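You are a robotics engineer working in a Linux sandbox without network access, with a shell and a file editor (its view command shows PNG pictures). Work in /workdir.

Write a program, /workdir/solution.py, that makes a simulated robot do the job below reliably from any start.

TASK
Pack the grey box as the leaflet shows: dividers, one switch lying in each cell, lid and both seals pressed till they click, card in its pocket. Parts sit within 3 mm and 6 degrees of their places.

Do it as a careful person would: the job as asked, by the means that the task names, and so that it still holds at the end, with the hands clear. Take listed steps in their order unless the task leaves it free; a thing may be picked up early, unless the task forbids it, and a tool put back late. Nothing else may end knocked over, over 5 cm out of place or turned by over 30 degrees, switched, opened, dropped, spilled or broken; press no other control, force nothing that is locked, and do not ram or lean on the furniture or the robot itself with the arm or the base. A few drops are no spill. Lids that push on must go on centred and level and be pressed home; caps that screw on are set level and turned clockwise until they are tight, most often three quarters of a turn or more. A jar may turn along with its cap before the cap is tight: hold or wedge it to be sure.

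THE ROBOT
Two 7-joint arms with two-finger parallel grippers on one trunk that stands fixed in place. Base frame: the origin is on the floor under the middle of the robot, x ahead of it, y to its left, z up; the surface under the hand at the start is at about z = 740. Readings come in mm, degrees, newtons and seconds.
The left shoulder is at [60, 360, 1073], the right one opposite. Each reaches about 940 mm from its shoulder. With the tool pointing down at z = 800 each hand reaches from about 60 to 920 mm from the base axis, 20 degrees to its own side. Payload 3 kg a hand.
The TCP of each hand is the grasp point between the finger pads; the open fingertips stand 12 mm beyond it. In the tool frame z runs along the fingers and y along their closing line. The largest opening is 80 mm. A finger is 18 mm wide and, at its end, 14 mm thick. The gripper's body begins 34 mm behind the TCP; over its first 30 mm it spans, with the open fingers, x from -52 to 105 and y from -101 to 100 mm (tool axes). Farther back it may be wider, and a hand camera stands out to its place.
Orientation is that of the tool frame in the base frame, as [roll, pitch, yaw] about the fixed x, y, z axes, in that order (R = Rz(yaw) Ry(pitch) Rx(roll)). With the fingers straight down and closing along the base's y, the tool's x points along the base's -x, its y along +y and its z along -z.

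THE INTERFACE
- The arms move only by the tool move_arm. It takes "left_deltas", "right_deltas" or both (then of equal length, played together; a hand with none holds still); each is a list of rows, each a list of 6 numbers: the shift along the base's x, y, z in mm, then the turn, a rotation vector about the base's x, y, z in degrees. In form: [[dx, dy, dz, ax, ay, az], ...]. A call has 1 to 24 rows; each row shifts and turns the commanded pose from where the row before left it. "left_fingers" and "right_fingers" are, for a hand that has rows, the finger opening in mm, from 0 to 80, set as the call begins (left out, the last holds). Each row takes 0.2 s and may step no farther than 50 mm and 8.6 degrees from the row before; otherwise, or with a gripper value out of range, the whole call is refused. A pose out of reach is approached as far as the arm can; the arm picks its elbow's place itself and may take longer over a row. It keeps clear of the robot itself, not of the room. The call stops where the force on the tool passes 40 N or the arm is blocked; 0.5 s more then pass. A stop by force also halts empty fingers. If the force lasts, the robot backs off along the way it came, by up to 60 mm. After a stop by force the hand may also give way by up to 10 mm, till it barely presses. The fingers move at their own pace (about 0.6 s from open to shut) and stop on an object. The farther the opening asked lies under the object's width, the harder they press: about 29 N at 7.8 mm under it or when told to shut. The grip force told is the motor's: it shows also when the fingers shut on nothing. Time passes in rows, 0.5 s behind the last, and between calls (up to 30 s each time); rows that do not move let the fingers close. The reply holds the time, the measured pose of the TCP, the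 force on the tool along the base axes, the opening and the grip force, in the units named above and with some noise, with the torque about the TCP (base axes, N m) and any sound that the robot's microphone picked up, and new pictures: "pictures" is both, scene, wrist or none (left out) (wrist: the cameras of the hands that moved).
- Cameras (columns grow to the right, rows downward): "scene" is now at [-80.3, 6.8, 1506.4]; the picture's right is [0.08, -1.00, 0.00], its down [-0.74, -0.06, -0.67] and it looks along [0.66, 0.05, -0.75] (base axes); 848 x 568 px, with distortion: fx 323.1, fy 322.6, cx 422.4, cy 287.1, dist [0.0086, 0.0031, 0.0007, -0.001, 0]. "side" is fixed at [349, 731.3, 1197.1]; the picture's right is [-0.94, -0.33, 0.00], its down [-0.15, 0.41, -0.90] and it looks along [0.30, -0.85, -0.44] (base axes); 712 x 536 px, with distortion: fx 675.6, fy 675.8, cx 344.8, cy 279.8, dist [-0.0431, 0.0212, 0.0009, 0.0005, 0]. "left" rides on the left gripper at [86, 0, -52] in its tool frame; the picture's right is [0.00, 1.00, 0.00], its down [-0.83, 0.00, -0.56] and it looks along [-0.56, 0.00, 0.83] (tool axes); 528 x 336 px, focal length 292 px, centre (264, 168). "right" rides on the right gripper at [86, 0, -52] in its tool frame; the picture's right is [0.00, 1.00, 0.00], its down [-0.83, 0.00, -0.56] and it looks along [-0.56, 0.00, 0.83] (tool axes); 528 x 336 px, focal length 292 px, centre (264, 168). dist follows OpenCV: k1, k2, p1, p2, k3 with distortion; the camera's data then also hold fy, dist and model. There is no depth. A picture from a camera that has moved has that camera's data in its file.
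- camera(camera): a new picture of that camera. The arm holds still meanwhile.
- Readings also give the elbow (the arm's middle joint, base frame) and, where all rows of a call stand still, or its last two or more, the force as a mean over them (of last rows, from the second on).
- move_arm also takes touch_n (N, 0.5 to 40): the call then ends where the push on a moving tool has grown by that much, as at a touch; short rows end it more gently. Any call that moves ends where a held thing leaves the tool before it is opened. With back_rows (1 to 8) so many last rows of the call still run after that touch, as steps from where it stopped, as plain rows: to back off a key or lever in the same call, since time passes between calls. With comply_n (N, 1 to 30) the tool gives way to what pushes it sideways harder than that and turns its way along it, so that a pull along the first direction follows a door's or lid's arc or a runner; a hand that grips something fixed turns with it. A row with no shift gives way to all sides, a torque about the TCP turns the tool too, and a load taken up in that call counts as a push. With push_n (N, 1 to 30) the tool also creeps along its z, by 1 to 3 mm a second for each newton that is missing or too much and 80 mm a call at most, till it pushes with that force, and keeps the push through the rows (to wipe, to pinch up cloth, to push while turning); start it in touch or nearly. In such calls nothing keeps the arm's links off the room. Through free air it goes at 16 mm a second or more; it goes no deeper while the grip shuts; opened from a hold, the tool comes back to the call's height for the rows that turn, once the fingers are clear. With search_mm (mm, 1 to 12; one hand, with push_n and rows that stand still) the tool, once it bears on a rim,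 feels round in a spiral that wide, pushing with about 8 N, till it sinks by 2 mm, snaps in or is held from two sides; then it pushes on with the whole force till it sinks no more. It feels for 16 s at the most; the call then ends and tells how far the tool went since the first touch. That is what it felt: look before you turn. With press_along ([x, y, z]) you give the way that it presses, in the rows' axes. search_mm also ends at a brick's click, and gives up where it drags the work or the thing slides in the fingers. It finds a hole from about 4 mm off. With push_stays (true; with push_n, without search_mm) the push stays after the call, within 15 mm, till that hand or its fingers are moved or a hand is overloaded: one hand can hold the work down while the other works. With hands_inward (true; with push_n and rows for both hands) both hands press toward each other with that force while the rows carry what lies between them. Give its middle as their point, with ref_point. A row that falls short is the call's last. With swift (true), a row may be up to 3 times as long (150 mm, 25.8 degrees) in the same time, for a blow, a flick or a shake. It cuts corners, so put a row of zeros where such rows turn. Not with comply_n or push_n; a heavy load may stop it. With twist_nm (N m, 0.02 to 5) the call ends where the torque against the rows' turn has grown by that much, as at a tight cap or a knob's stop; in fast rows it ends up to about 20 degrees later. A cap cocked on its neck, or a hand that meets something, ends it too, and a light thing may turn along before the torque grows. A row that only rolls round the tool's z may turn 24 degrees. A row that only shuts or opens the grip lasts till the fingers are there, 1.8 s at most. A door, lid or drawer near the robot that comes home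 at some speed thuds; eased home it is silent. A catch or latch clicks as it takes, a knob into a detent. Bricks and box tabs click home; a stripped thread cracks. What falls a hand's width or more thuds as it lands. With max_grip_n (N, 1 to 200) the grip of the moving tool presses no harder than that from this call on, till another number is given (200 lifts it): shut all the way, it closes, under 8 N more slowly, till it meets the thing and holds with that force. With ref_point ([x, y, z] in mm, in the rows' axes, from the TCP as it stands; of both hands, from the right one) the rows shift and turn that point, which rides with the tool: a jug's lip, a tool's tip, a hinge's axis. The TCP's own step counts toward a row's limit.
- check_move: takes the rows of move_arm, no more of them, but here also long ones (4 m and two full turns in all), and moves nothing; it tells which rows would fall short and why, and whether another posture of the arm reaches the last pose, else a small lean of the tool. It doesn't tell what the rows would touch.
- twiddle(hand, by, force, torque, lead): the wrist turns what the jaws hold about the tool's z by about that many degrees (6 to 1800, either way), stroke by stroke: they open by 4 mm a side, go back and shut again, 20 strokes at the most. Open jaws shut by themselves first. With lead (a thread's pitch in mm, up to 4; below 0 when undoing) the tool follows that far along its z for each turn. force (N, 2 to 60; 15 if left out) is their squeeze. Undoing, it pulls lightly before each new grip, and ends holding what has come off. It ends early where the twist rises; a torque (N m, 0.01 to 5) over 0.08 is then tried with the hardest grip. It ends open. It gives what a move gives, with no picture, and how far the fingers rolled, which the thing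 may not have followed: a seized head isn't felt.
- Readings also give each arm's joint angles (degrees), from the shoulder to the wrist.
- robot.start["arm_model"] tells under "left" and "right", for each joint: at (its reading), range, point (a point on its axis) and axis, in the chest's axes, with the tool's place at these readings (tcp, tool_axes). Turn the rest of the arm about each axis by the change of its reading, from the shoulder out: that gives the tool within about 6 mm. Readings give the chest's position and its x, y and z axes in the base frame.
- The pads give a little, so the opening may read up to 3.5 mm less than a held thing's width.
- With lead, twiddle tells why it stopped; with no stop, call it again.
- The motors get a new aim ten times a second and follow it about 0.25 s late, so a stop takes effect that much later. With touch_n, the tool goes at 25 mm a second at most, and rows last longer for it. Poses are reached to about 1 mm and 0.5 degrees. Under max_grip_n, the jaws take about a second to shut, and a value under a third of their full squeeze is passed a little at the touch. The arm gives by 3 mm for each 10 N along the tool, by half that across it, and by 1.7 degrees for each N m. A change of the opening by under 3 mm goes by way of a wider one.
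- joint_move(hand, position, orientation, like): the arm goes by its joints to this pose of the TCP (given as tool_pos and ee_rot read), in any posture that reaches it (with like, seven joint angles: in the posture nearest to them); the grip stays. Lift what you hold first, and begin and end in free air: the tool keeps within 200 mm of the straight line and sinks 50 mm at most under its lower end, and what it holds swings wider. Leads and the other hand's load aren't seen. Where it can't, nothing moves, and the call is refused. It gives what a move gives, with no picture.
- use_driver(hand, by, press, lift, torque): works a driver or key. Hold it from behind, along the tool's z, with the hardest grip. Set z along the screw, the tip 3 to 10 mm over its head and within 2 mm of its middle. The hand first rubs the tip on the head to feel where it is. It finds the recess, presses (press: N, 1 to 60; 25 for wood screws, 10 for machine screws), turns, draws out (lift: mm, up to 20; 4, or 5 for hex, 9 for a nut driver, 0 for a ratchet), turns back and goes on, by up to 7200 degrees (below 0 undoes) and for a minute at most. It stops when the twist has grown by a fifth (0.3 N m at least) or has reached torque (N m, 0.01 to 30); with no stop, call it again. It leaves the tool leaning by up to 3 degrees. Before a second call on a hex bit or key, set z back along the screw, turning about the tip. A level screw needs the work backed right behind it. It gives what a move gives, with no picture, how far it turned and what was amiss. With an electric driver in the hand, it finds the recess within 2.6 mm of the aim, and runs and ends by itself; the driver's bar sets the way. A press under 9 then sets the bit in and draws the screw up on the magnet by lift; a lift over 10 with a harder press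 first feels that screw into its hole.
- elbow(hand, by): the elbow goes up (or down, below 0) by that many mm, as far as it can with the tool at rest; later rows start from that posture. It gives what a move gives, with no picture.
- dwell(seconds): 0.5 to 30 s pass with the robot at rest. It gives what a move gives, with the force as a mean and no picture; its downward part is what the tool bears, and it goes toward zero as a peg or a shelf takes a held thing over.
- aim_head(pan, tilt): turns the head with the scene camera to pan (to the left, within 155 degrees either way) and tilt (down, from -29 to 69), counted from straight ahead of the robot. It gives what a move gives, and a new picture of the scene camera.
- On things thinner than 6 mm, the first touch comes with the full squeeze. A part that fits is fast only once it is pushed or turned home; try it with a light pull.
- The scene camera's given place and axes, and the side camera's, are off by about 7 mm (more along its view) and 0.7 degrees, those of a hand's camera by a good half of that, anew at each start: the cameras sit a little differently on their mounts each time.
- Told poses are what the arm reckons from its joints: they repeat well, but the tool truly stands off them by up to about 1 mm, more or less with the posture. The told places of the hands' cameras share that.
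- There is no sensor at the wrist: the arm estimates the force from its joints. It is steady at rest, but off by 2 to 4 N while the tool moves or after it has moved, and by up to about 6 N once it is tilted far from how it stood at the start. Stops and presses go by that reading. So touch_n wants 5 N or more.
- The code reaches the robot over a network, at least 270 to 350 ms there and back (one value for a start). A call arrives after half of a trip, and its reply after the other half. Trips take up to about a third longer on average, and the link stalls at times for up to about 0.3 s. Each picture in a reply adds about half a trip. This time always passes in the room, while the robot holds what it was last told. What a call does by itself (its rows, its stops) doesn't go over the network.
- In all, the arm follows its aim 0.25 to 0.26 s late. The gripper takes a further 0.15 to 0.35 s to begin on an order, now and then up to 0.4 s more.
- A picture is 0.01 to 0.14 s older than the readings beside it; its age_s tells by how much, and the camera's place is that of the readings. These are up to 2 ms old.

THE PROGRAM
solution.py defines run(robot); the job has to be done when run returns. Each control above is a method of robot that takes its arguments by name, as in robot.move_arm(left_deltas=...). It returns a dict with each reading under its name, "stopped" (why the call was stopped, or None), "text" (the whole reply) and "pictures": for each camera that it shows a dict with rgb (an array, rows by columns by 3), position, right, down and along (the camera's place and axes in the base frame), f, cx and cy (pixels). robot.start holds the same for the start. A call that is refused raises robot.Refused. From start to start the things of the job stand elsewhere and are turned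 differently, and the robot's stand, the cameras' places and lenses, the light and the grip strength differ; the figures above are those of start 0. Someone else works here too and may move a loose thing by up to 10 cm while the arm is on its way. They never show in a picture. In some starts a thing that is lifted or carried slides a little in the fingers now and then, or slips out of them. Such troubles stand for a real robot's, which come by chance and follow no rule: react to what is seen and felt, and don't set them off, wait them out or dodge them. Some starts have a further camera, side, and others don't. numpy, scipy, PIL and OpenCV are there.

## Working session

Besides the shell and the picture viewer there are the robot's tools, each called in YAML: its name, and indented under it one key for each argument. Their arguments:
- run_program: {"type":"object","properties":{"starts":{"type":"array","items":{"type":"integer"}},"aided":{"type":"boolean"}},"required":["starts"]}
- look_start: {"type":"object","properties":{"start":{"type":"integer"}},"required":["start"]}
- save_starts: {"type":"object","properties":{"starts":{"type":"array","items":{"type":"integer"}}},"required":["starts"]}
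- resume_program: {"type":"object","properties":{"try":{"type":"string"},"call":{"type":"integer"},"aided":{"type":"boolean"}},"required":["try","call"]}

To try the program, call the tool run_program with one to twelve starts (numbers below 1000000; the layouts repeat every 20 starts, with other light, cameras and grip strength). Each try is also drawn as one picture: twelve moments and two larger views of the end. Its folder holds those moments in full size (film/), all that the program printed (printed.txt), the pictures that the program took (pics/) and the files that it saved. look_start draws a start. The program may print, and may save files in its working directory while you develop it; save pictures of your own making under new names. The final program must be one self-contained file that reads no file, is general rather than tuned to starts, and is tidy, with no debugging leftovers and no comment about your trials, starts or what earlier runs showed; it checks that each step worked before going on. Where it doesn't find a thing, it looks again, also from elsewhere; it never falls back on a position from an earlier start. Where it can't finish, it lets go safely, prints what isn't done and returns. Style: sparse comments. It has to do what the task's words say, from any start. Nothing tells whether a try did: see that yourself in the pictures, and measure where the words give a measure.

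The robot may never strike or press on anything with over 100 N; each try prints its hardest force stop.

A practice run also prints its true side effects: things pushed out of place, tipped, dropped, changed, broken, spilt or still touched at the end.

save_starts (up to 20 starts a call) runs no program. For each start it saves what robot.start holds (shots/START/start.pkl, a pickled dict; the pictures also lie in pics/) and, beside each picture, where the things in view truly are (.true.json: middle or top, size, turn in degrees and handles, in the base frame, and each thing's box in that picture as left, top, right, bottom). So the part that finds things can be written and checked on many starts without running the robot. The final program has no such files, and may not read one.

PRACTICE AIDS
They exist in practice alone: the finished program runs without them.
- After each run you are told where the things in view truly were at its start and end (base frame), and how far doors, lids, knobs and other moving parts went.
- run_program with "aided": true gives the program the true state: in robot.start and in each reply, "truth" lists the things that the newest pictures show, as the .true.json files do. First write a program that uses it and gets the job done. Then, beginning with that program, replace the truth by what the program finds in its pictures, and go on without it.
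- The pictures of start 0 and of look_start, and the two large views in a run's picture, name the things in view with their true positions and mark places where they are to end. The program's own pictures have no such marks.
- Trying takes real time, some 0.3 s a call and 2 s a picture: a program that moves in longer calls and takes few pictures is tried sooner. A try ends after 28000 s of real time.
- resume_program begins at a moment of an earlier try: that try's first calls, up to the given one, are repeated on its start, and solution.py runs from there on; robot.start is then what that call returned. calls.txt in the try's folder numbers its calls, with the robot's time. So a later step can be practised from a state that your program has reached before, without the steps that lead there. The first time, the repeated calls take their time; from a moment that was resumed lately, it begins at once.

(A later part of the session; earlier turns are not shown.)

View /workdir/pics/s224.png

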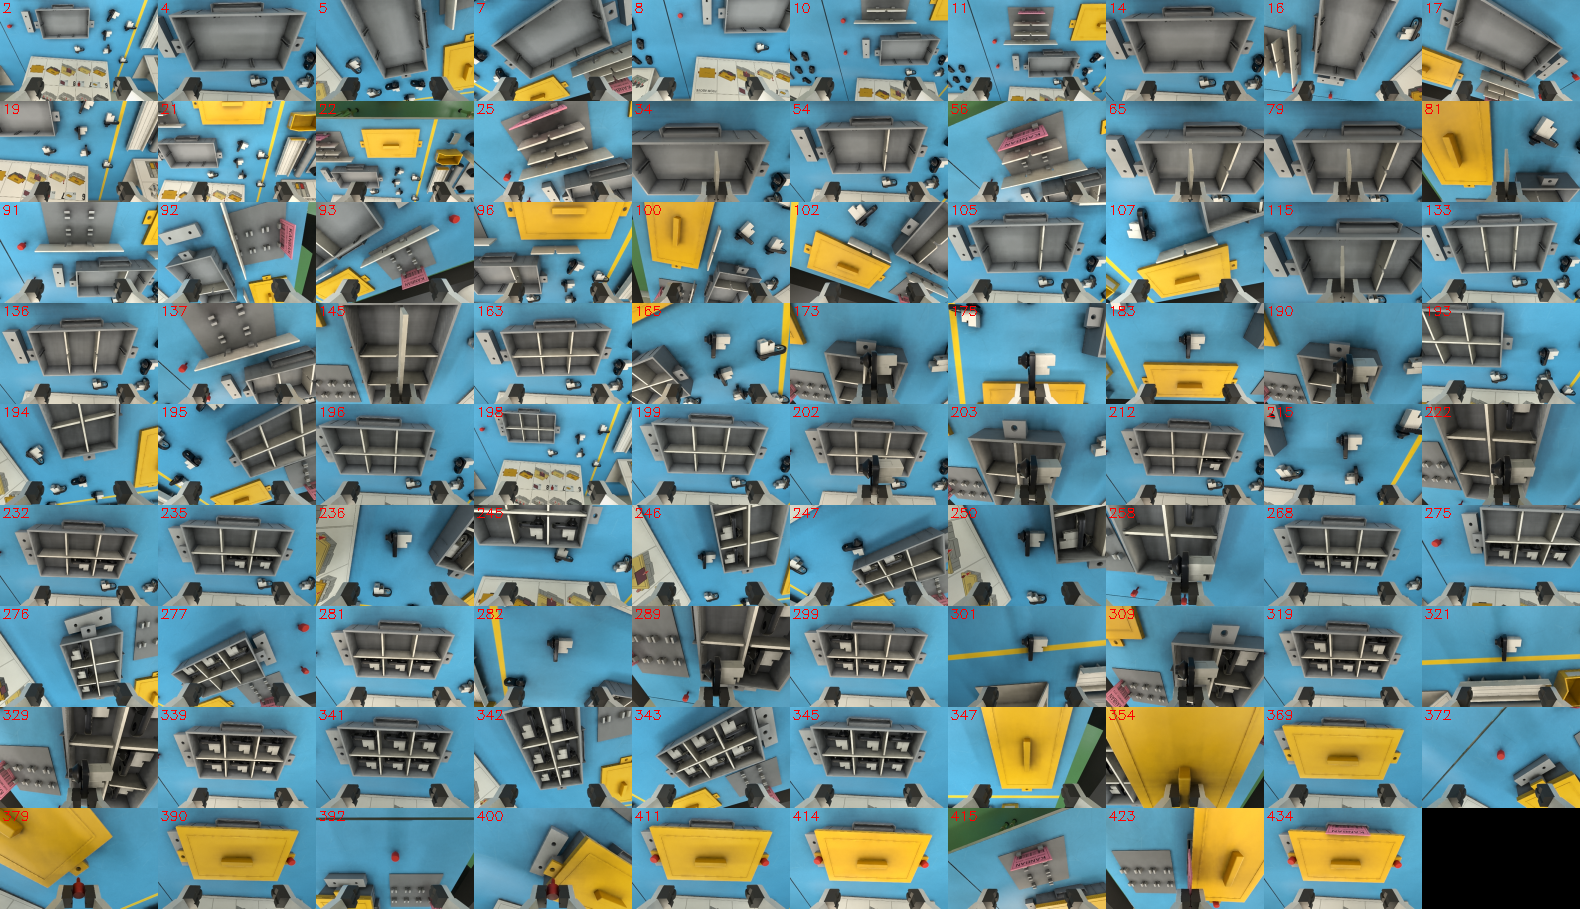

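View /workdir/pics/s229.png

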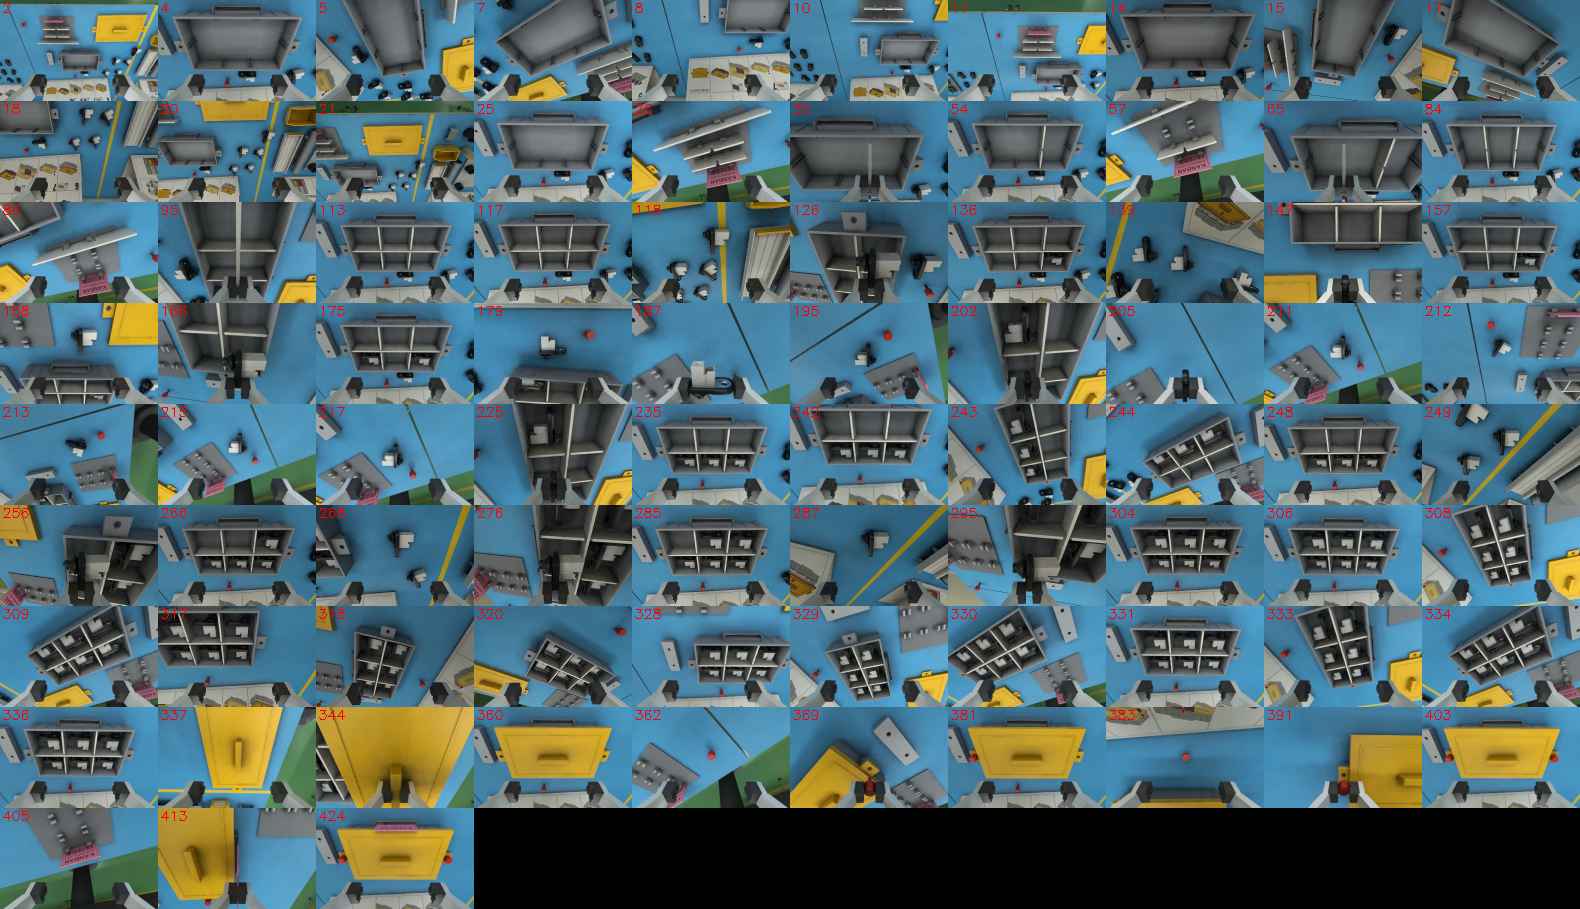

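View /workdir/pics/s225.png

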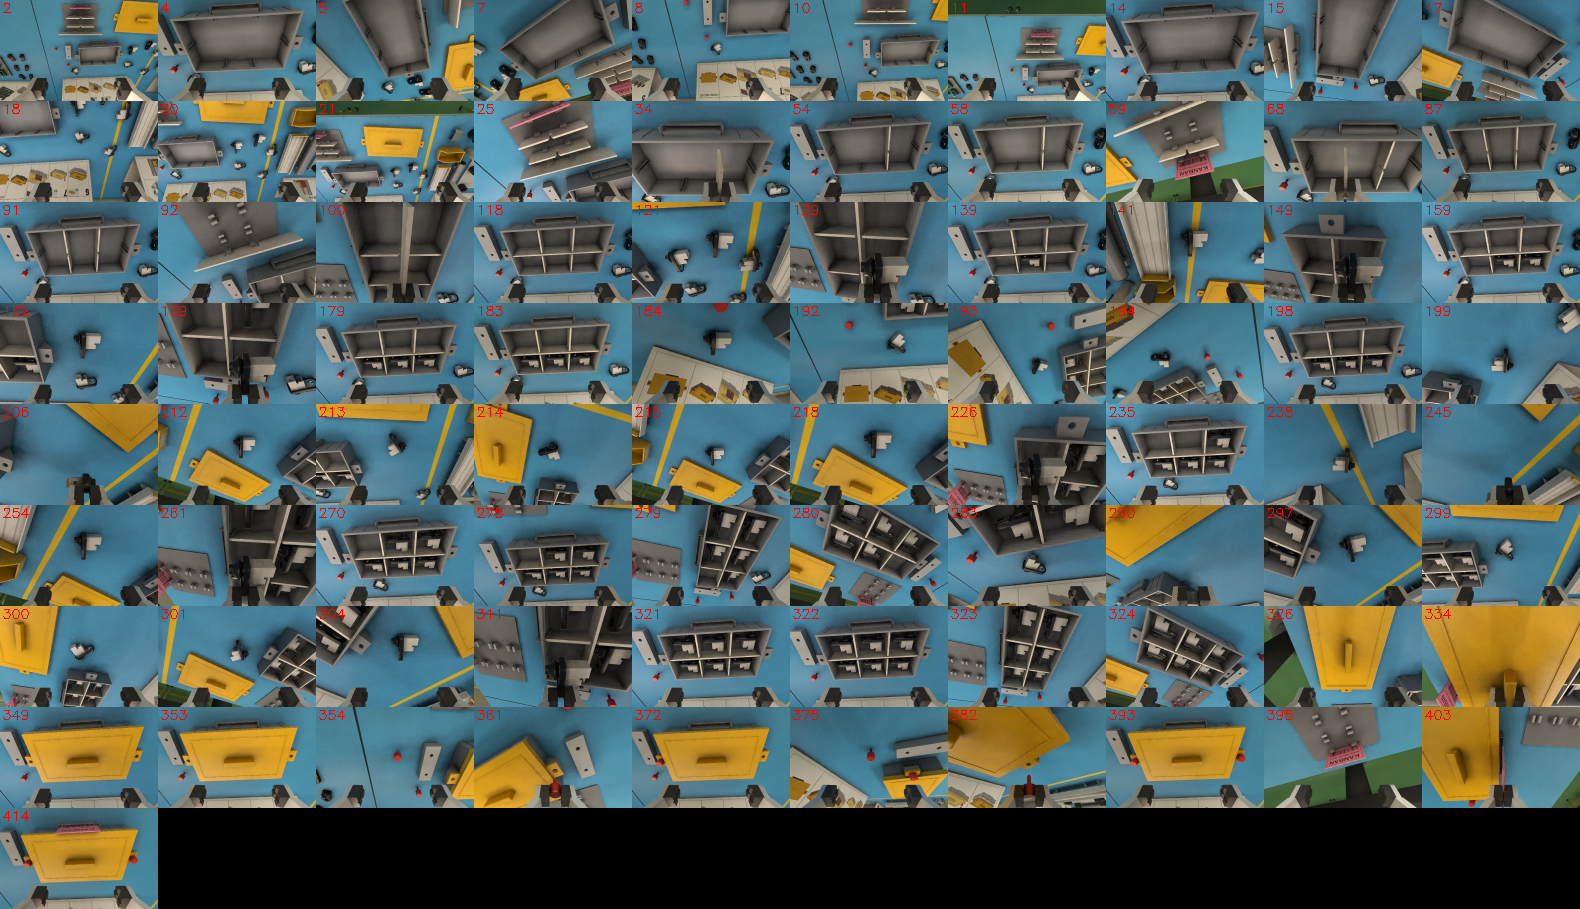

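View /workdir/pics/s220.png

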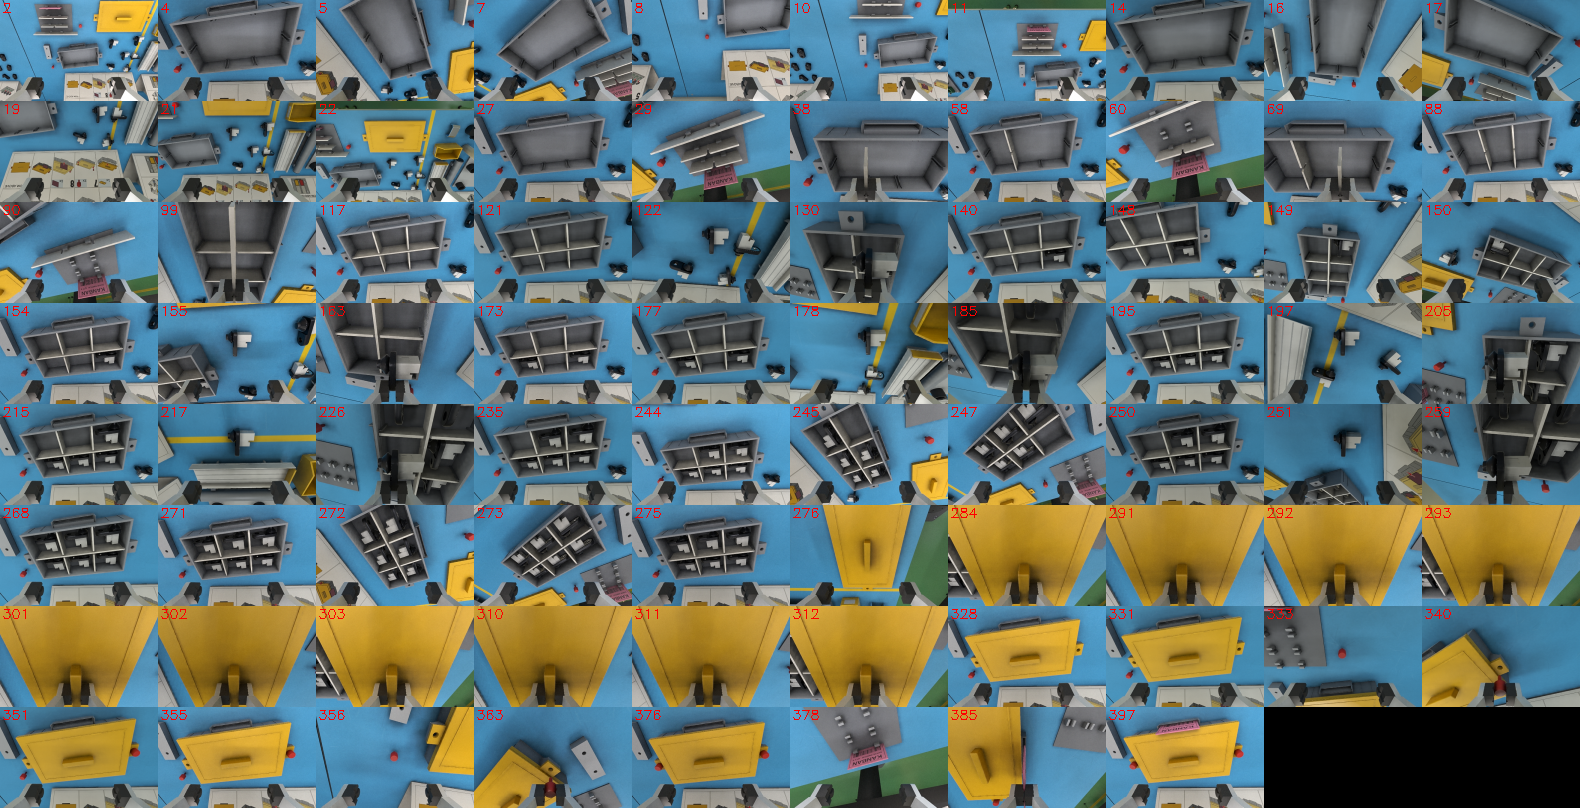

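View /workdir/pics/s223.png

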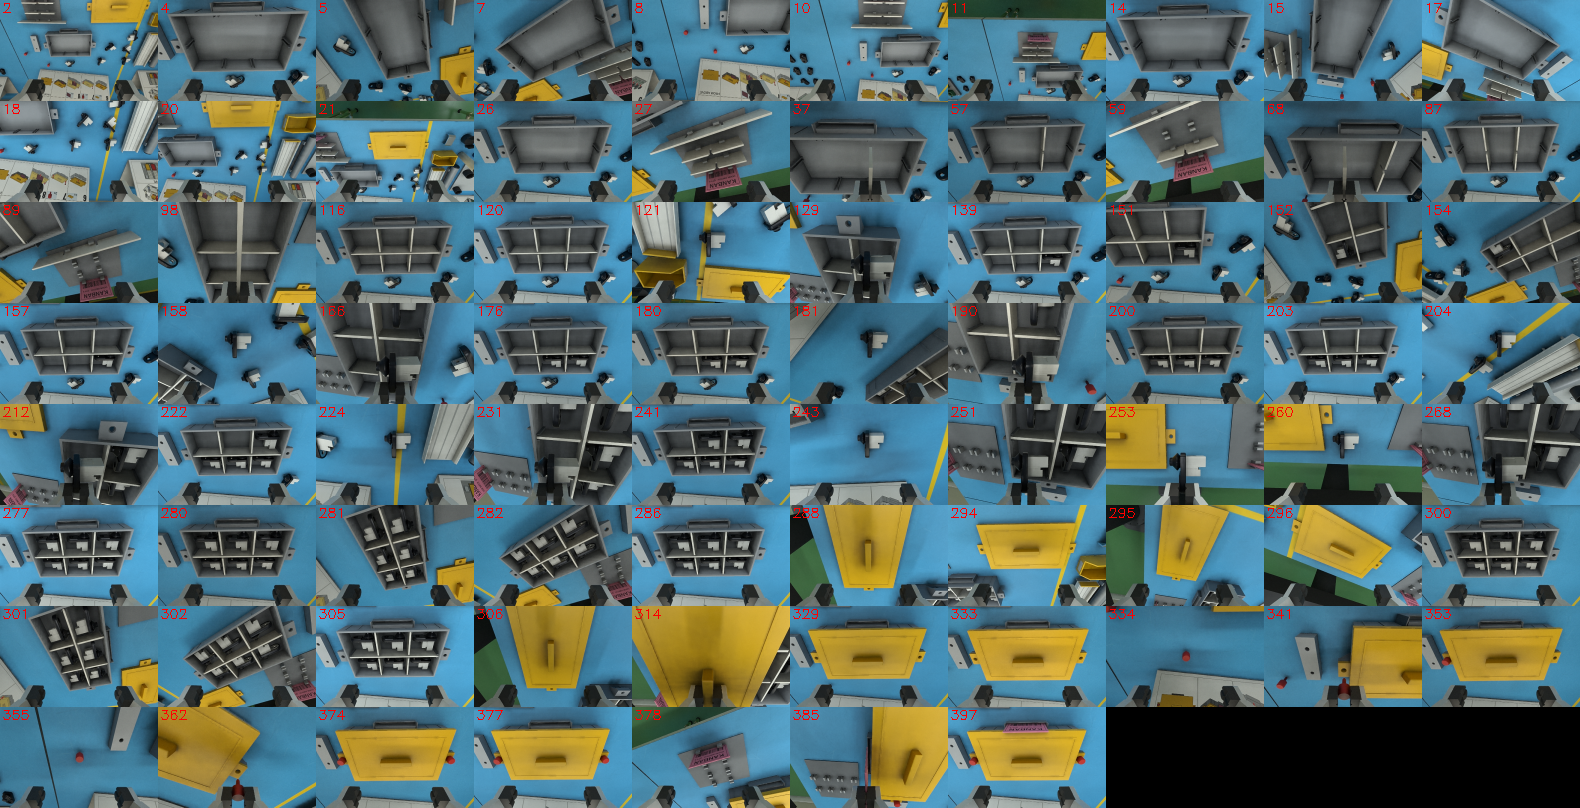

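View /workdir/pics/s222.png

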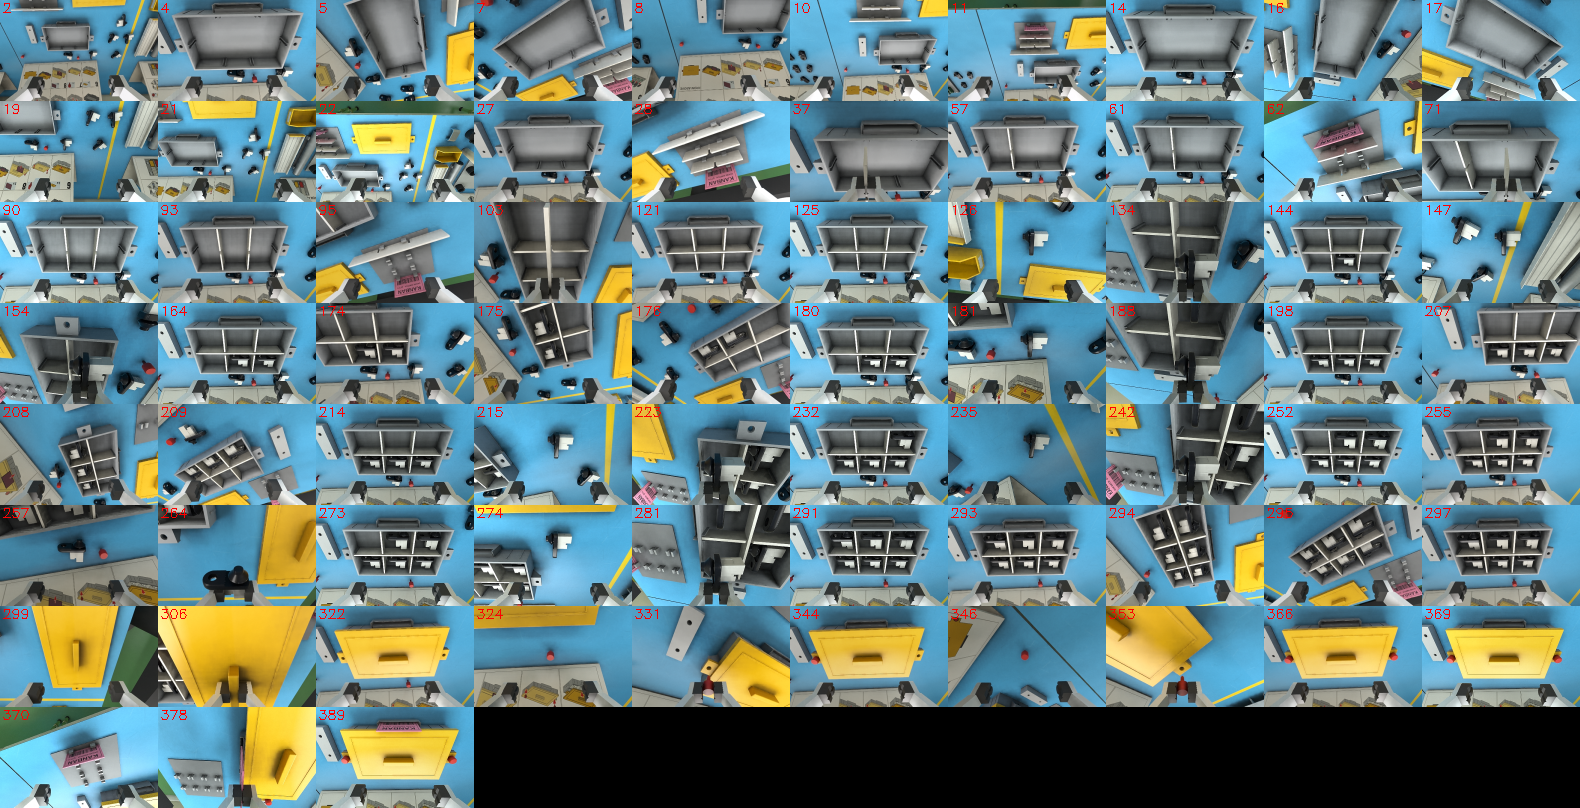

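View /workdir/pics/s221.png

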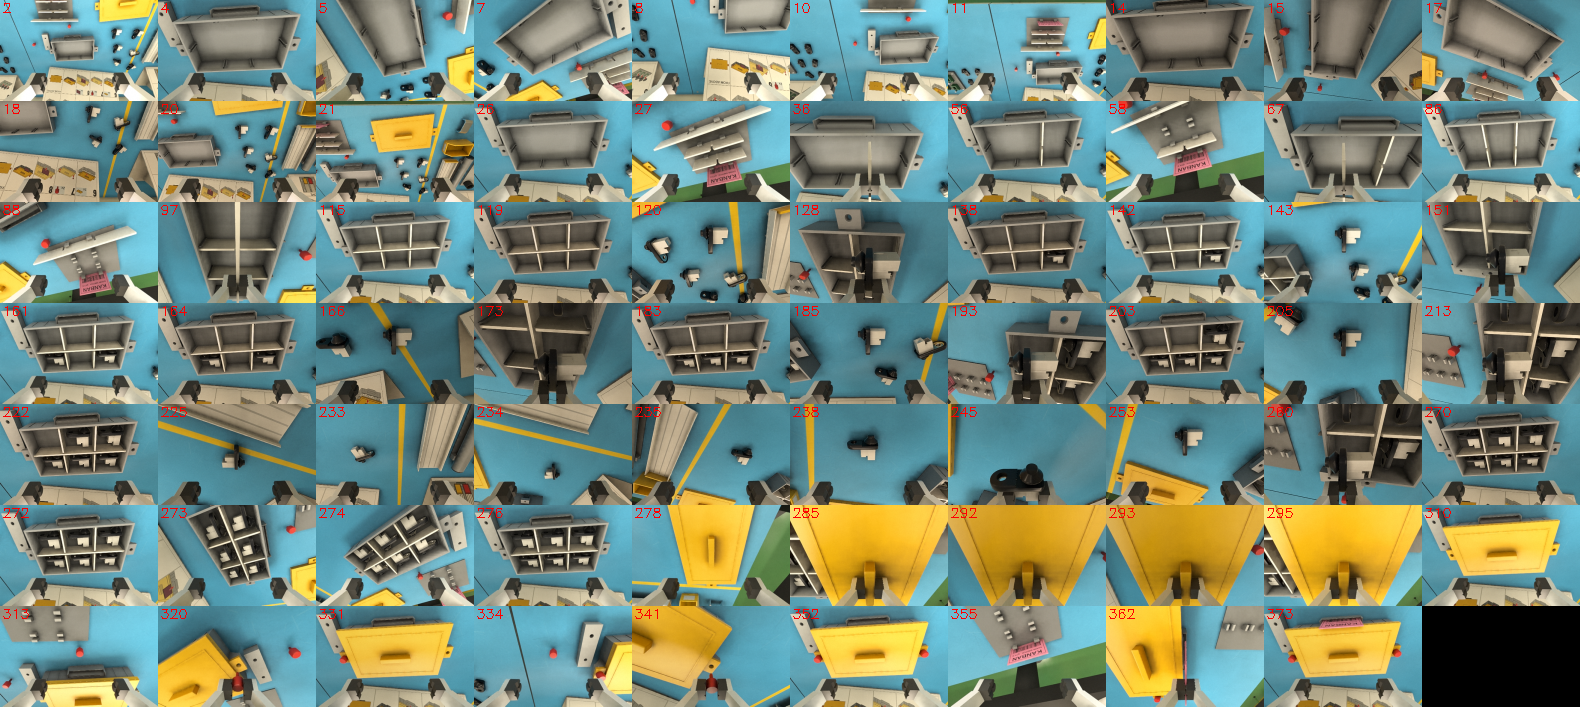

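run_program:
  starts: [232,233,234,235,236,237,238,239]
  aided: false

```text
start 232: the program ran to its end; ended at 917 s after 384 calls; force stops 0; side effects: none; picture: runs/076_start232/film.png
truly, at the start (base frame, mm): grey returnable box middle [552.0, -6.0, 760.0], turned -87.0 degrees; short divider middle [419.0, -98.0, 759.0], turned -90.0 degrees; short divider middle [385.0, -98.0, 759.0], turned -90.0 degrees; long divider middle [453.0, -98.0, 759.0], turned -90.0 degrees; finished switch middle [514.0, 275.0, 751.0], turned -9.0 degrees; finished switch middle [698.0, 68.0, 751.0], turned -71.0 degrees; finished switch middle [602.0, 257.0, 751.0], turned 24.0 degrees; finished switch middle [524.0, 203.0, 751.0], turned -12.0 degrees; finished switch middle [691.0, 156.0, 751.0], turned -114.0 degrees; finished switch middle [669.0, -187.0, 751.0], turned -86.0 degrees; pink kanban card middle [350.0, -98.0, 768.0], turned -90.0 degrees; yellow box lid middle [389.0, 145.0, 753.0], turned -96.0 degrees; red push seal middle [528.0, -203.0, 752.0], turned 6.0 degrees; red push seal middle [444.0, -231.0, 752.0], turned 31.0 degrees; white glide track middle [588.0, 373.0, 759.0], turned -90.0 degrees; small yellow bin middle [438.0, 378.0, 761.0], turned 3.0 degrees
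truly, at the end (base frame, mm): grey returnable box middle [552.0, -4.0, 760.0], turned -87.0 degrees; short divider middle [560.0, -36.0, 760.0], turned -177.0 degrees; short divider middle [557.0, 28.0, 760.0], turned -177.0 degrees; long divider middle [558.0, -4.0, 760.0], turned -87.0 degrees; finished switch middle [583.0, 61.0, 755.0], turned -86.0 degrees; finished switch middle [529.0, -6.0, 755.0], turned -87.0 degrees; finished switch middle [589.0, -67.0, 755.0], turned -86.0 degrees; finished switch middle [586.0, -2.0, 755.0], turned -87.0 degrees; finished switch middle [526.0, 58.0, 755.0], turned -87.0 degrees; finished switch middle [533.0, -69.0, 755.0], turned -87.0 degrees; pink kanban card middle [494.0, -7.0, 769.0], turned -87.0 degrees; yellow box lid middle [558.0, -4.0, 786.0], turned -87.0 degrees; red push seal middle [564.0, -114.0, 778.0], turned -21.0 degrees; red push seal middle [552.0, 106.0, 778.0], turned 63.0 degrees; short blue post middle [432.0, 522.0, 775.0], turned -90.0 degrees; long cream post middle [432.0, 460.0, 787.0], turned -90.0 degrees
truly, parts that move: first cover tip slides from 0 (shut) to 4 (open) mm: 0 at the start, 0 to 0 on the way, 0 at the end; second cover tip slides from 0 (shut) to 4 (open) mm: 0 at the start, 0 to 0 on the way, 0 at the end; fourth cover tip slides from 0 (shut) to 4 (open) mm: 0 at the start, 0 to 0 on the way, 0 at the end

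start 233: the program ran to its end; ended at 626 s after 307 calls; force stops 0; side effects: none; picture: runs/076_start233/film.png
truly, at the start (base frame, mm): grey returnable box middle [704.0, 59.0, 760.0], turned -85.0 degrees; short divider middle [569.0, -48.0, 759.0], turned -90.0 degrees; short divider middle [535.0, -48.0, 759.0], turned -90.0 degrees; long divider middle [603.0, -48.0, 759.0], turned -90.0 degrees; finished switch middle [657.0, 232.0, 751.0], turned 48.0 degrees; finished switch middle [833.0, 73.0, 751.0], turned -171.0 degrees; finished switch middle [743.0, 230.0, 751.0], turned 79.0 degrees; finished switch middle [808.0, 319.0, 751.0], turned -105.0 degrees; finished switch middle [886.0, 323.0, 751.0], turned 67.0 degrees; finished switch middle [825.0, 153.0, 751.0], turned -9.0 degrees; pink kanban card middle [500.0, -48.0, 768.0], turned -90.0 degrees; yellow box lid middle [538.0, 237.0, 753.0], turned -89.0 degrees; red push seal middle [641.0, -152.0, 752.0], turned -19.0 degrees; red push seal middle [592.0, -173.0, 752.0], turned -76.0 degrees; small yellow bin middle [588.0, 428.0, 761.0], turned 3.0 degrees; long cream post middle [582.0, 510.0, 787.0], turned -90.0 degrees
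truly, at the end (base frame, mm): grey returnable box middle [705.0, 58.0, 760.0], turned -86.0 degrees; short divider middle [713.0, 26.0, 760.0], turned 4.0 degrees; short divider middle [708.0, 90.0, 760.0], turned 4.0 degrees; long divider middle [710.0, 58.0, 760.0], turned -86.0 degrees; finished switch middle [738.0, 60.0, 755.0], turned -86.0 degrees; finished switch middle [678.0, 120.0, 755.0], turned -86.0 degrees; finished switch middle [683.0, 56.0, 755.0], turned -85.0 degrees; finished switch middle [735.0, 124.0, 755.0], turned -86.0 degrees; finished switch middle [686.0, -8.0, 755.0], turned -85.0 degrees; finished switch middle [743.0, -5.0, 755.0], turned -86.0 degrees; pink kanban card middle [646.0, 54.0, 769.0], turned -86.0 degrees; yellow box lid middle [710.0, 58.0, 786.0], turned -86.0 degrees; red push seal middle [718.0, -51.0, 778.0], turned 136.0 degrees; red push seal middle [703.0, 168.0, 778.0], turned -43.0 degrees; long cream post middle [582.0, 510.0, 787.0], turned -90.0 degrees; short blue post middle [582.0, 572.0, 775.0], turned -90.0 degrees
truly, parts that move: first cover tip slides from 0 (shut) to 4 (open) mm: 0 at the start, 0 to 0 on the way, 0 at the end; second cover tip slides from 0 (shut) to 4 (open) mm: 0 at the start, 0 to 0 on the way, 0 at the end

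start 234: the program ran to its end; ended at 843 s after 375 calls; force stops 0; side effects: none; picture: runs/076_start234/film.png
truly, at the start (base frame, mm): grey returnable box middle [500.0, 6.0, 760.0], turned -90.0 degrees; short divider middle [369.0, -98.0, 759.0], turned -90.0 degrees; short divider middle [335.0, -98.0, 759.0], turned -90.0 degrees; long divider middle [403.0, -98.0, 759.0], turned -90.0 degrees; finished switch middle [462.0, 239.0, 751.0], turned 124.0 degrees; finished switch middle [323.0, 33.0, 751.0], turned 122.0 degrees; finished switch middle [463.0, 164.0, 751.0], turned 175.0 degrees; finished switch middle [729.0, 248.0, 751.0], turned 27.0 degrees; finished switch middle [610.0, 284.0, 751.0], turned 146.0 degrees; finished switch middle [547.0, 179.0, 751.0], turned 59.0 degrees; pink kanban card middle [300.0, -98.0, 768.0], turned -90.0 degrees; yellow box lid middle [326.0, 203.0, 753.0], turned 92.0 degrees; red push seal middle [590.0, -14.0, 752.0], turned 28.0 degrees; red push seal middle [658.0, 32.0, 752.0], turned -73.0 degrees; white glide track middle [538.0, 373.0, 759.0], turned -90.0 degrees; small yellow bin middle [388.0, 378.0, 761.0], turned 3.0 degrees
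truly, at the end (base frame, mm): grey returnable box middle [500.0, 7.0, 760.0], turned -89.0 degrees; short divider middle [507.0, -25.0, 760.0], turned -179.0 degrees; short divider middle [506.0, 38.0, 760.0], turned 1.0 degrees; long divider middle [506.0, 7.0, 760.0], turned -89.0 degrees; finished switch middle [476.0, 71.0, 755.0], turned -89.0 degrees; finished switch middle [535.0, 8.0, 755.0], turned -89.0 degrees; finished switch middle [535.0, -57.0, 755.0], turned -89.0 degrees; finished switch middle [479.0, -58.0, 755.0], turned -89.0 degrees; finished switch middle [478.0, 7.0, 755.0], turned -88.0 degrees; finished switch middle [533.0, 72.0, 755.0], turned -89.0 degrees; pink kanban card middle [441.0, 6.0, 769.0], turned -89.0 degrees; yellow box lid middle [506.0, 7.0, 786.0], turned 91.0 degrees; red push seal middle [507.0, -103.0, 778.0], turned 44.0 degrees; red push seal middle [504.0, 117.0, 778.0], turned -104.0 degrees; short blue post middle [382.0, 522.0, 775.0], turned -90.0 degrees; first cover tip middle [540.0, -478.0, 758.0], slid to 0.0 (shut 0.0, open 4.0)
truly, parts that move: first cover tip slides from 0 (shut) to 4 (open) mm: 0 at the start, 0 to 0 on the way, 0 at the end

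start 235: the program ran to its end; ended at 800 s after 354 calls; force stops 0; side effects: none; picture: runs/076_start235/film.png
truly, at the start (base frame, mm): grey returnable box middle [609.0, -39.0, 760.0], turned -88.0 degrees; short divider middle [469.0, -148.0, 759.0], turned -90.0 degrees; short divider middle [435.0, -148.0, 759.0], turned -90.0 degrees; long divider middle [503.0, -148.0, 759.0], turned -90.0 degrees; finished switch middle [595.0, 221.0, 751.0], turned 19.0 degrees; finished switch middle [887.0, 222.0, 751.0], turned -24.0 degrees; finished switch middle [634.0, 128.0, 751.0], turned -20.0 degrees; finished switch middle [722.0, -3.0, 751.0], turned 69.0 degrees; finished switch middle [761.0, 249.0, 751.0], turned 74.0 degrees; finished switch middle [716.0, 134.0, 751.0], turned 19.0 degrees; pink kanban card middle [400.0, -148.0, 768.0], turned -90.0 degrees; yellow box lid middle [451.0, 100.0, 753.0], turned -87.0 degrees; red push seal middle [746.0, -78.0, 752.0], turned -49.0 degrees; red push seal middle [649.0, -260.0, 752.0], turned -176.0 degrees; white glide track middle [638.0, 323.0, 759.0], turned -90.0 degrees; long cream post middle [482.0, 410.0, 787.0], turned -90.0 degrees
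truly, at the end (base frame, mm): grey returnable box middle [612.0, -38.0, 760.0], turned -89.0 degrees; short divider middle [618.0, -70.0, 760.0], turned -179.0 degrees; short divider middle [617.0, -6.0, 760.0], turned -178.0 degrees; long divider middle [617.0, -38.0, 760.0], turned -89.0 degrees; finished switch middle [645.0, -38.0, 755.0], turned -88.0 degrees; finished switch middle [591.0, -103.0, 755.0], turned -87.0 degrees; finished switch middle [643.0, 27.0, 755.0], turned -88.0 degrees; finished switch middle [589.0, -39.0, 755.0], turned -88.0 degrees; finished switch middle [588.0, 24.0, 755.0], turned -89.0 degrees; finished switch middle [648.0, -102.0, 755.0], turned -88.0 degrees; pink kanban card middle [553.0, -40.0, 769.0], turned -89.0 degrees; yellow box lid middle [617.0, -38.0, 786.0], turned -89.0 degrees; red push seal middle [615.0, 72.0, 778.0], turned -17.0 degrees; red push seal middle [620.0, -148.0, 778.0], turned -84.0 degrees; short blue post middle [482.0, 472.0, 775.0], turned -90.0 degrees; short blue post middle [482.0, 648.0, 775.0], turned -90.0 degrees
truly, parts that move: first cover tip slides from 0 (shut) to 4 (open) mm: 0 at the start, 0 to 0 on the way, 0 at the end

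start 236: the program ran to its end; ended at 738 s after 344 calls; force stops 0; side effects: none; picture: runs/076_start236/film.png
truly, at the start (base frame, mm): grey returnable box middle [664.0, -96.0, 760.0], turned -90.0 degrees; short divider middle [519.0, -198.0, 759.0], turned -90.0 degrees; short divider middle [485.0, -198.0, 759.0], turned -90.0 degrees; long divider middle [553.0, -198.0, 759.0], turned -90.0 degrees; finished switch middle [838.0, 236.0, 751.0], turned 6.0 degrees; finished switch middle [785.0, -27.0, 751.0], turned 59.0 degrees; finished switch middle [662.0, 189.0, 751.0], turned -81.0 degrees; finished switch middle [678.0, 90.0, 751.0], turned -24.0 degrees; finished switch middle [744.0, 163.0, 751.0], turned 89.0 degrees; finished switch middle [758.0, 80.0, 751.0], turned -16.0 degrees; pink kanban card middle [450.0, -198.0, 768.0], turned -90.0 degrees; yellow box lid middle [514.0, 53.0, 753.0], turned -91.0 degrees; red push seal middle [798.0, -129.0, 752.0], turned -67.0 degrees; red push seal middle [577.0, -94.0, 752.0], turned 120.0 degrees; white glide track middle [688.0, 273.0, 759.0], turned -90.0 degrees; small yellow bin middle [538.0, 278.0, 761.0], turned 3.0 degrees
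truly, at the end (base frame, mm): grey returnable box middle [662.0, -95.0, 760.0], turned -90.0 degrees; short divider middle [668.0, -63.0, 760.0], turned 180.0 degrees; short divider middle [668.0, -127.0, 760.0], turned 180.0 degrees; long divider middle [667.0, -95.0, 760.0], turned -90.0 degrees; finished switch middle [639.0, -95.0, 755.0], turned -90.0 degrees; finished switch middle [639.0, -159.0, 755.0], turned -90.0 degrees; finished switch middle [695.0, -159.0, 755.0], turned -91.0 degrees; finished switch middle [698.0, -31.0, 755.0], turned -89.0 degrees; finished switch middle [639.0, -31.0, 755.0], turned -91.0 degrees; finished switch middle [696.0, -95.0, 755.0], turned -90.0 degrees; pink kanban card middle [603.0, -95.0, 769.0], turned -90.0 degrees; yellow box lid middle [668.0, -95.0, 786.0], turned -90.0 degrees; red push seal middle [669.0, 15.0, 778.0], turned -36.0 degrees; red push seal middle [667.0, -205.0, 778.0], turned 118.0 degrees; short blue post middle [532.0, 598.0, 775.0], turned -90.0 degrees; green sign middle [456.0, 510.0, 766.0], turned -90.0 degrees
truly, parts that move: first cover tip slides from 0 (shut) to 4 (open) mm: 0 at the start, 0 to 0 on the way, 0 at the end

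start 237: the program ran to its end; ended at 1117 s after 450 calls; force stops 0; side effects: none; picture: runs/076_start237/film.png
truly, at the start (base frame, mm): grey returnable box middle [664.0, -46.0, 760.0], turned -90.0 degrees; short divider middle [519.0, -148.0, 759.0], turned -90.0 degrees; short divider middle [485.0, -148.0, 759.0], turned -90.0 degrees; long divider middle [553.0, -148.0, 759.0], turned -90.0 degrees; finished switch middle [615.0, 223.0, 751.0], turned 94.0 degrees; finished switch middle [795.0, -91.0, 751.0], turned -154.0 degrees; finished switch middle [680.0, 192.0, 751.0], turned 0.0 degrees; finished switch middle [661.0, 116.0, 751.0], turned -157.0 degrees; finished switch middle [799.0, 227.0, 751.0], turned 172.0 degrees; finished switch middle [796.0, 79.0, 751.0], turned 21.0 degrees; pink kanban card middle [450.0, -148.0, 768.0], turned -90.0 degrees; yellow box lid middle [504.0, 122.0, 753.0], turned -87.0 degrees; red push seal middle [682.0, -266.0, 752.0], turned -42.0 degrees; red push seal middle [461.0, -47.0, 752.0], turned -99.0 degrees; long cream post middle [532.0, 410.0, 787.0], turned -90.0 degrees; small yellow bin middle [538.0, 328.0, 761.0], turned 3.0 degrees
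truly, at the end (base frame, mm): grey returnable box middle [668.0, -43.0, 760.0], turned -88.0 degrees; short divider middle [673.0, -11.0, 760.0], turned -178.0 degrees; short divider middle [675.0, -75.0, 760.0], turned -178.0 degrees; long divider middle [674.0, -43.0, 760.0], turned -88.0 degrees; finished switch middle [644.0, -45.0, 755.0], turned -88.0 degrees; finished switch middle [704.0, -108.0, 755.0], turned -87.0 degrees; finished switch middle [700.0, -42.0, 755.0], turned -88.0 degrees; finished switch middle [699.0, 22.0, 755.0], turned -88.0 degrees; finished switch middle [641.0, 20.0, 755.0], turned -88.0 degrees; finished switch middle [647.0, -109.0, 755.0], turned -88.0 degrees; pink kanban card middle [609.0, -45.0, 769.0], turned -88.0 degrees; yellow box lid middle [673.0, -43.0, 786.0], turned -88.0 degrees; red push seal middle [678.0, -153.0, 778.0], turned -8.0 degrees; red push seal middle [669.0, 67.0, 778.0], turned -128.0 degrees; green sign middle [456.0, 560.0, 766.0], turned -90.0 degrees; short blue post middle [532.0, 648.0, 775.0], turned -90.0 degrees
truly, parts that move: first cover tip slides from 0 (shut) to 4 (open) mm: 0 at the start, 0 to 0 on the way, 0 at the end

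start 238: the program ran to its end; ended at 646 s after 311 calls; force stops 0; side effects: none; picture: runs/076_start238/film.png
truly, at the start (base frame, mm): grey returnable box middle [514.0, -146.0, 760.0], turned -90.0 degrees; short divider middle [369.0, -248.0, 759.0], turned -90.0 degrees; short divider middle [335.0, -248.0, 759.0], turned -90.0 degrees; long divider middle [403.0, -248.0, 759.0], turned -90.0 degrees; finished switch middle [490.0, 100.0, 751.0], turned -133.0 degrees; finished switch middle [603.0, -330.0, 751.0], turned -179.0 degrees; finished switch middle [606.0, 96.0, 751.0], turned 57.0 degrees; finished switch middle [514.0, 30.0, 751.0], turned -3.0 degrees; finished switch middle [716.0, 118.0, 751.0], turned 80.0 degrees; finished switch middle [631.0, -102.0, 751.0], turned -110.0 degrees; pink kanban card middle [300.0, -248.0, 768.0], turned -90.0 degrees; yellow box lid middle [356.0, 25.0, 753.0], turned -95.0 degrees; red push seal middle [381.0, -131.0, 752.0], turned -175.0 degrees; red push seal middle [479.0, -377.0, 752.0], turned 9.0 degrees; white glide track middle [538.0, 223.0, 759.0], turned -90.0 degrees; small yellow bin middle [388.0, 228.0, 761.0], turned 3.0 degrees
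truly, at the end (base frame, mm): grey returnable box middle [512.0, -147.0, 760.0], turned -90.0 degrees; short divider middle [518.0, -115.0, 760.0], turned 0.0 degrees; short divider middle [518.0, -179.0, 760.0], turned 0.0 degrees; long divider middle [517.0, -147.0, 760.0], turned -90.0 degrees; finished switch middle [546.0, -83.0, 755.0], turned -90.0 degrees; finished switch middle [545.0, -212.0, 755.0], turned -90.0 degrees; finished switch middle [489.0, -147.0, 755.0], turned -90.0 degrees; finished switch middle [546.0, -147.0, 755.0], turned -91.0 degrees; finished switch middle [489.0, -211.0, 755.0], turned -90.0 degrees; finished switch middle [490.0, -83.0, 755.0], turned -90.0 degrees; pink kanban card middle [453.0, -147.0, 769.0], turned -90.0 degrees; yellow box lid middle [517.0, -147.0, 786.0], turned -90.0 degrees; red push seal middle [517.0, -257.0, 778.0], turned 66.0 degrees; red push seal middle [518.0, -37.0, 778.0], turned 39.0 degrees; second cover tip middle [540.0, -564.0, 758.0], slid to 0.0 (shut 0.0, open 4.0); short blue post middle [382.0, 548.0, 775.0], turned -90.0 degrees
truly, parts that move: second cover tip slides from 0 (shut) to 4 (open) mm: 0 at the start, 0 to 0 on the way, 0 at the end; fourth cover tip slides from 0 (shut) to 4 (open) mm: 0 at the start, 0 to 0 on the way, 0 at the end

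start 239: the program ran to its end; ended at 806 s after 356 calls; force stops 0; side effects: none; picture: runs/076_start239/film.png
truly, at the start (base frame, mm): grey returnable box middle [725.0, -158.0, 760.0], turned -79.0 degrees; short divider middle [519.0, -248.0, 759.0], turned -90.0 degrees; short divider middle [485.0, -248.0, 759.0], turned -90.0 degrees; long divider middle [553.0, -248.0, 759.0], turned -90.0 degrees; finished switch middle [616.0, 94.0, 751.0], turned -4.0 degrees; finished switch middle [617.0, 15.0, 751.0], turned -2.0 degrees; finished switch middle [694.0, 85.0, 751.0], turned 1.0 degrees; finished switch middle [706.0, 12.0, 751.0], turned -1.0 degrees; finished switch middle [843.0, 179.0, 751.0], turned 94.0 degrees; finished switch middle [780.0, 107.0, 751.0], turned 81.0 degrees; pink kanban card middle [450.0, -248.0, 768.0], turned -90.0 degrees; yellow box lid middle [499.0, 20.0, 753.0], turned -90.0 degrees; red push seal middle [474.0, -134.0, 752.0], turned -110.0 degrees; red push seal middle [639.0, -335.0, 752.0], turned 140.0 degrees; long cream post middle [532.0, 310.0, 787.0], turned -90.0 degrees; small yellow bin middle [538.0, 228.0, 761.0], turned 3.0 degrees
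truly, at the end (base frame, mm): grey returnable box middle [723.0, -157.0, 760.0], turned -78.0 degrees; short divider middle [722.0, -125.0, 760.0], turned -168.0 degrees; short divider middle [735.0, -187.0, 760.0], turned -168.0 degrees; long divider middle [728.0, -156.0, 760.0], turned -78.0 degrees; finished switch middle [756.0, -150.0, 755.0], turned -77.0 degrees; finished switch middle [744.0, -87.0, 755.0], turned -76.0 degrees; finished switch middle [714.0, -224.0, 755.0], turned -78.0 degrees; finished switch middle [768.0, -213.0, 755.0], turned -78.0 degrees; finished switch middle [702.0, -162.0, 755.0], turned -78.0 degrees; finished switch middle [688.0, -99.0, 755.0], turned -78.0 degrees; pink kanban card middle [665.0, -168.0, 769.0], turned -78.0 degrees; yellow box lid middle [728.0, -156.0, 786.0], turned -78.0 degrees; red push seal middle [751.0, -264.0, 778.0], turned -97.0 degrees; red push seal middle [706.0, -48.0, 778.0], turned 57.0 degrees; short blue post middle [532.0, 548.0, 775.0], turned -90.0 degrees; black pipe saddle middle [460.0, 554.0, 762.0], turned -84.0 degrees
truly, parts that move: second cover tip slides from 0 (shut) to 4 (open) mm: 0 at the start, 0 to 0 on the way, 0 at the end
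```

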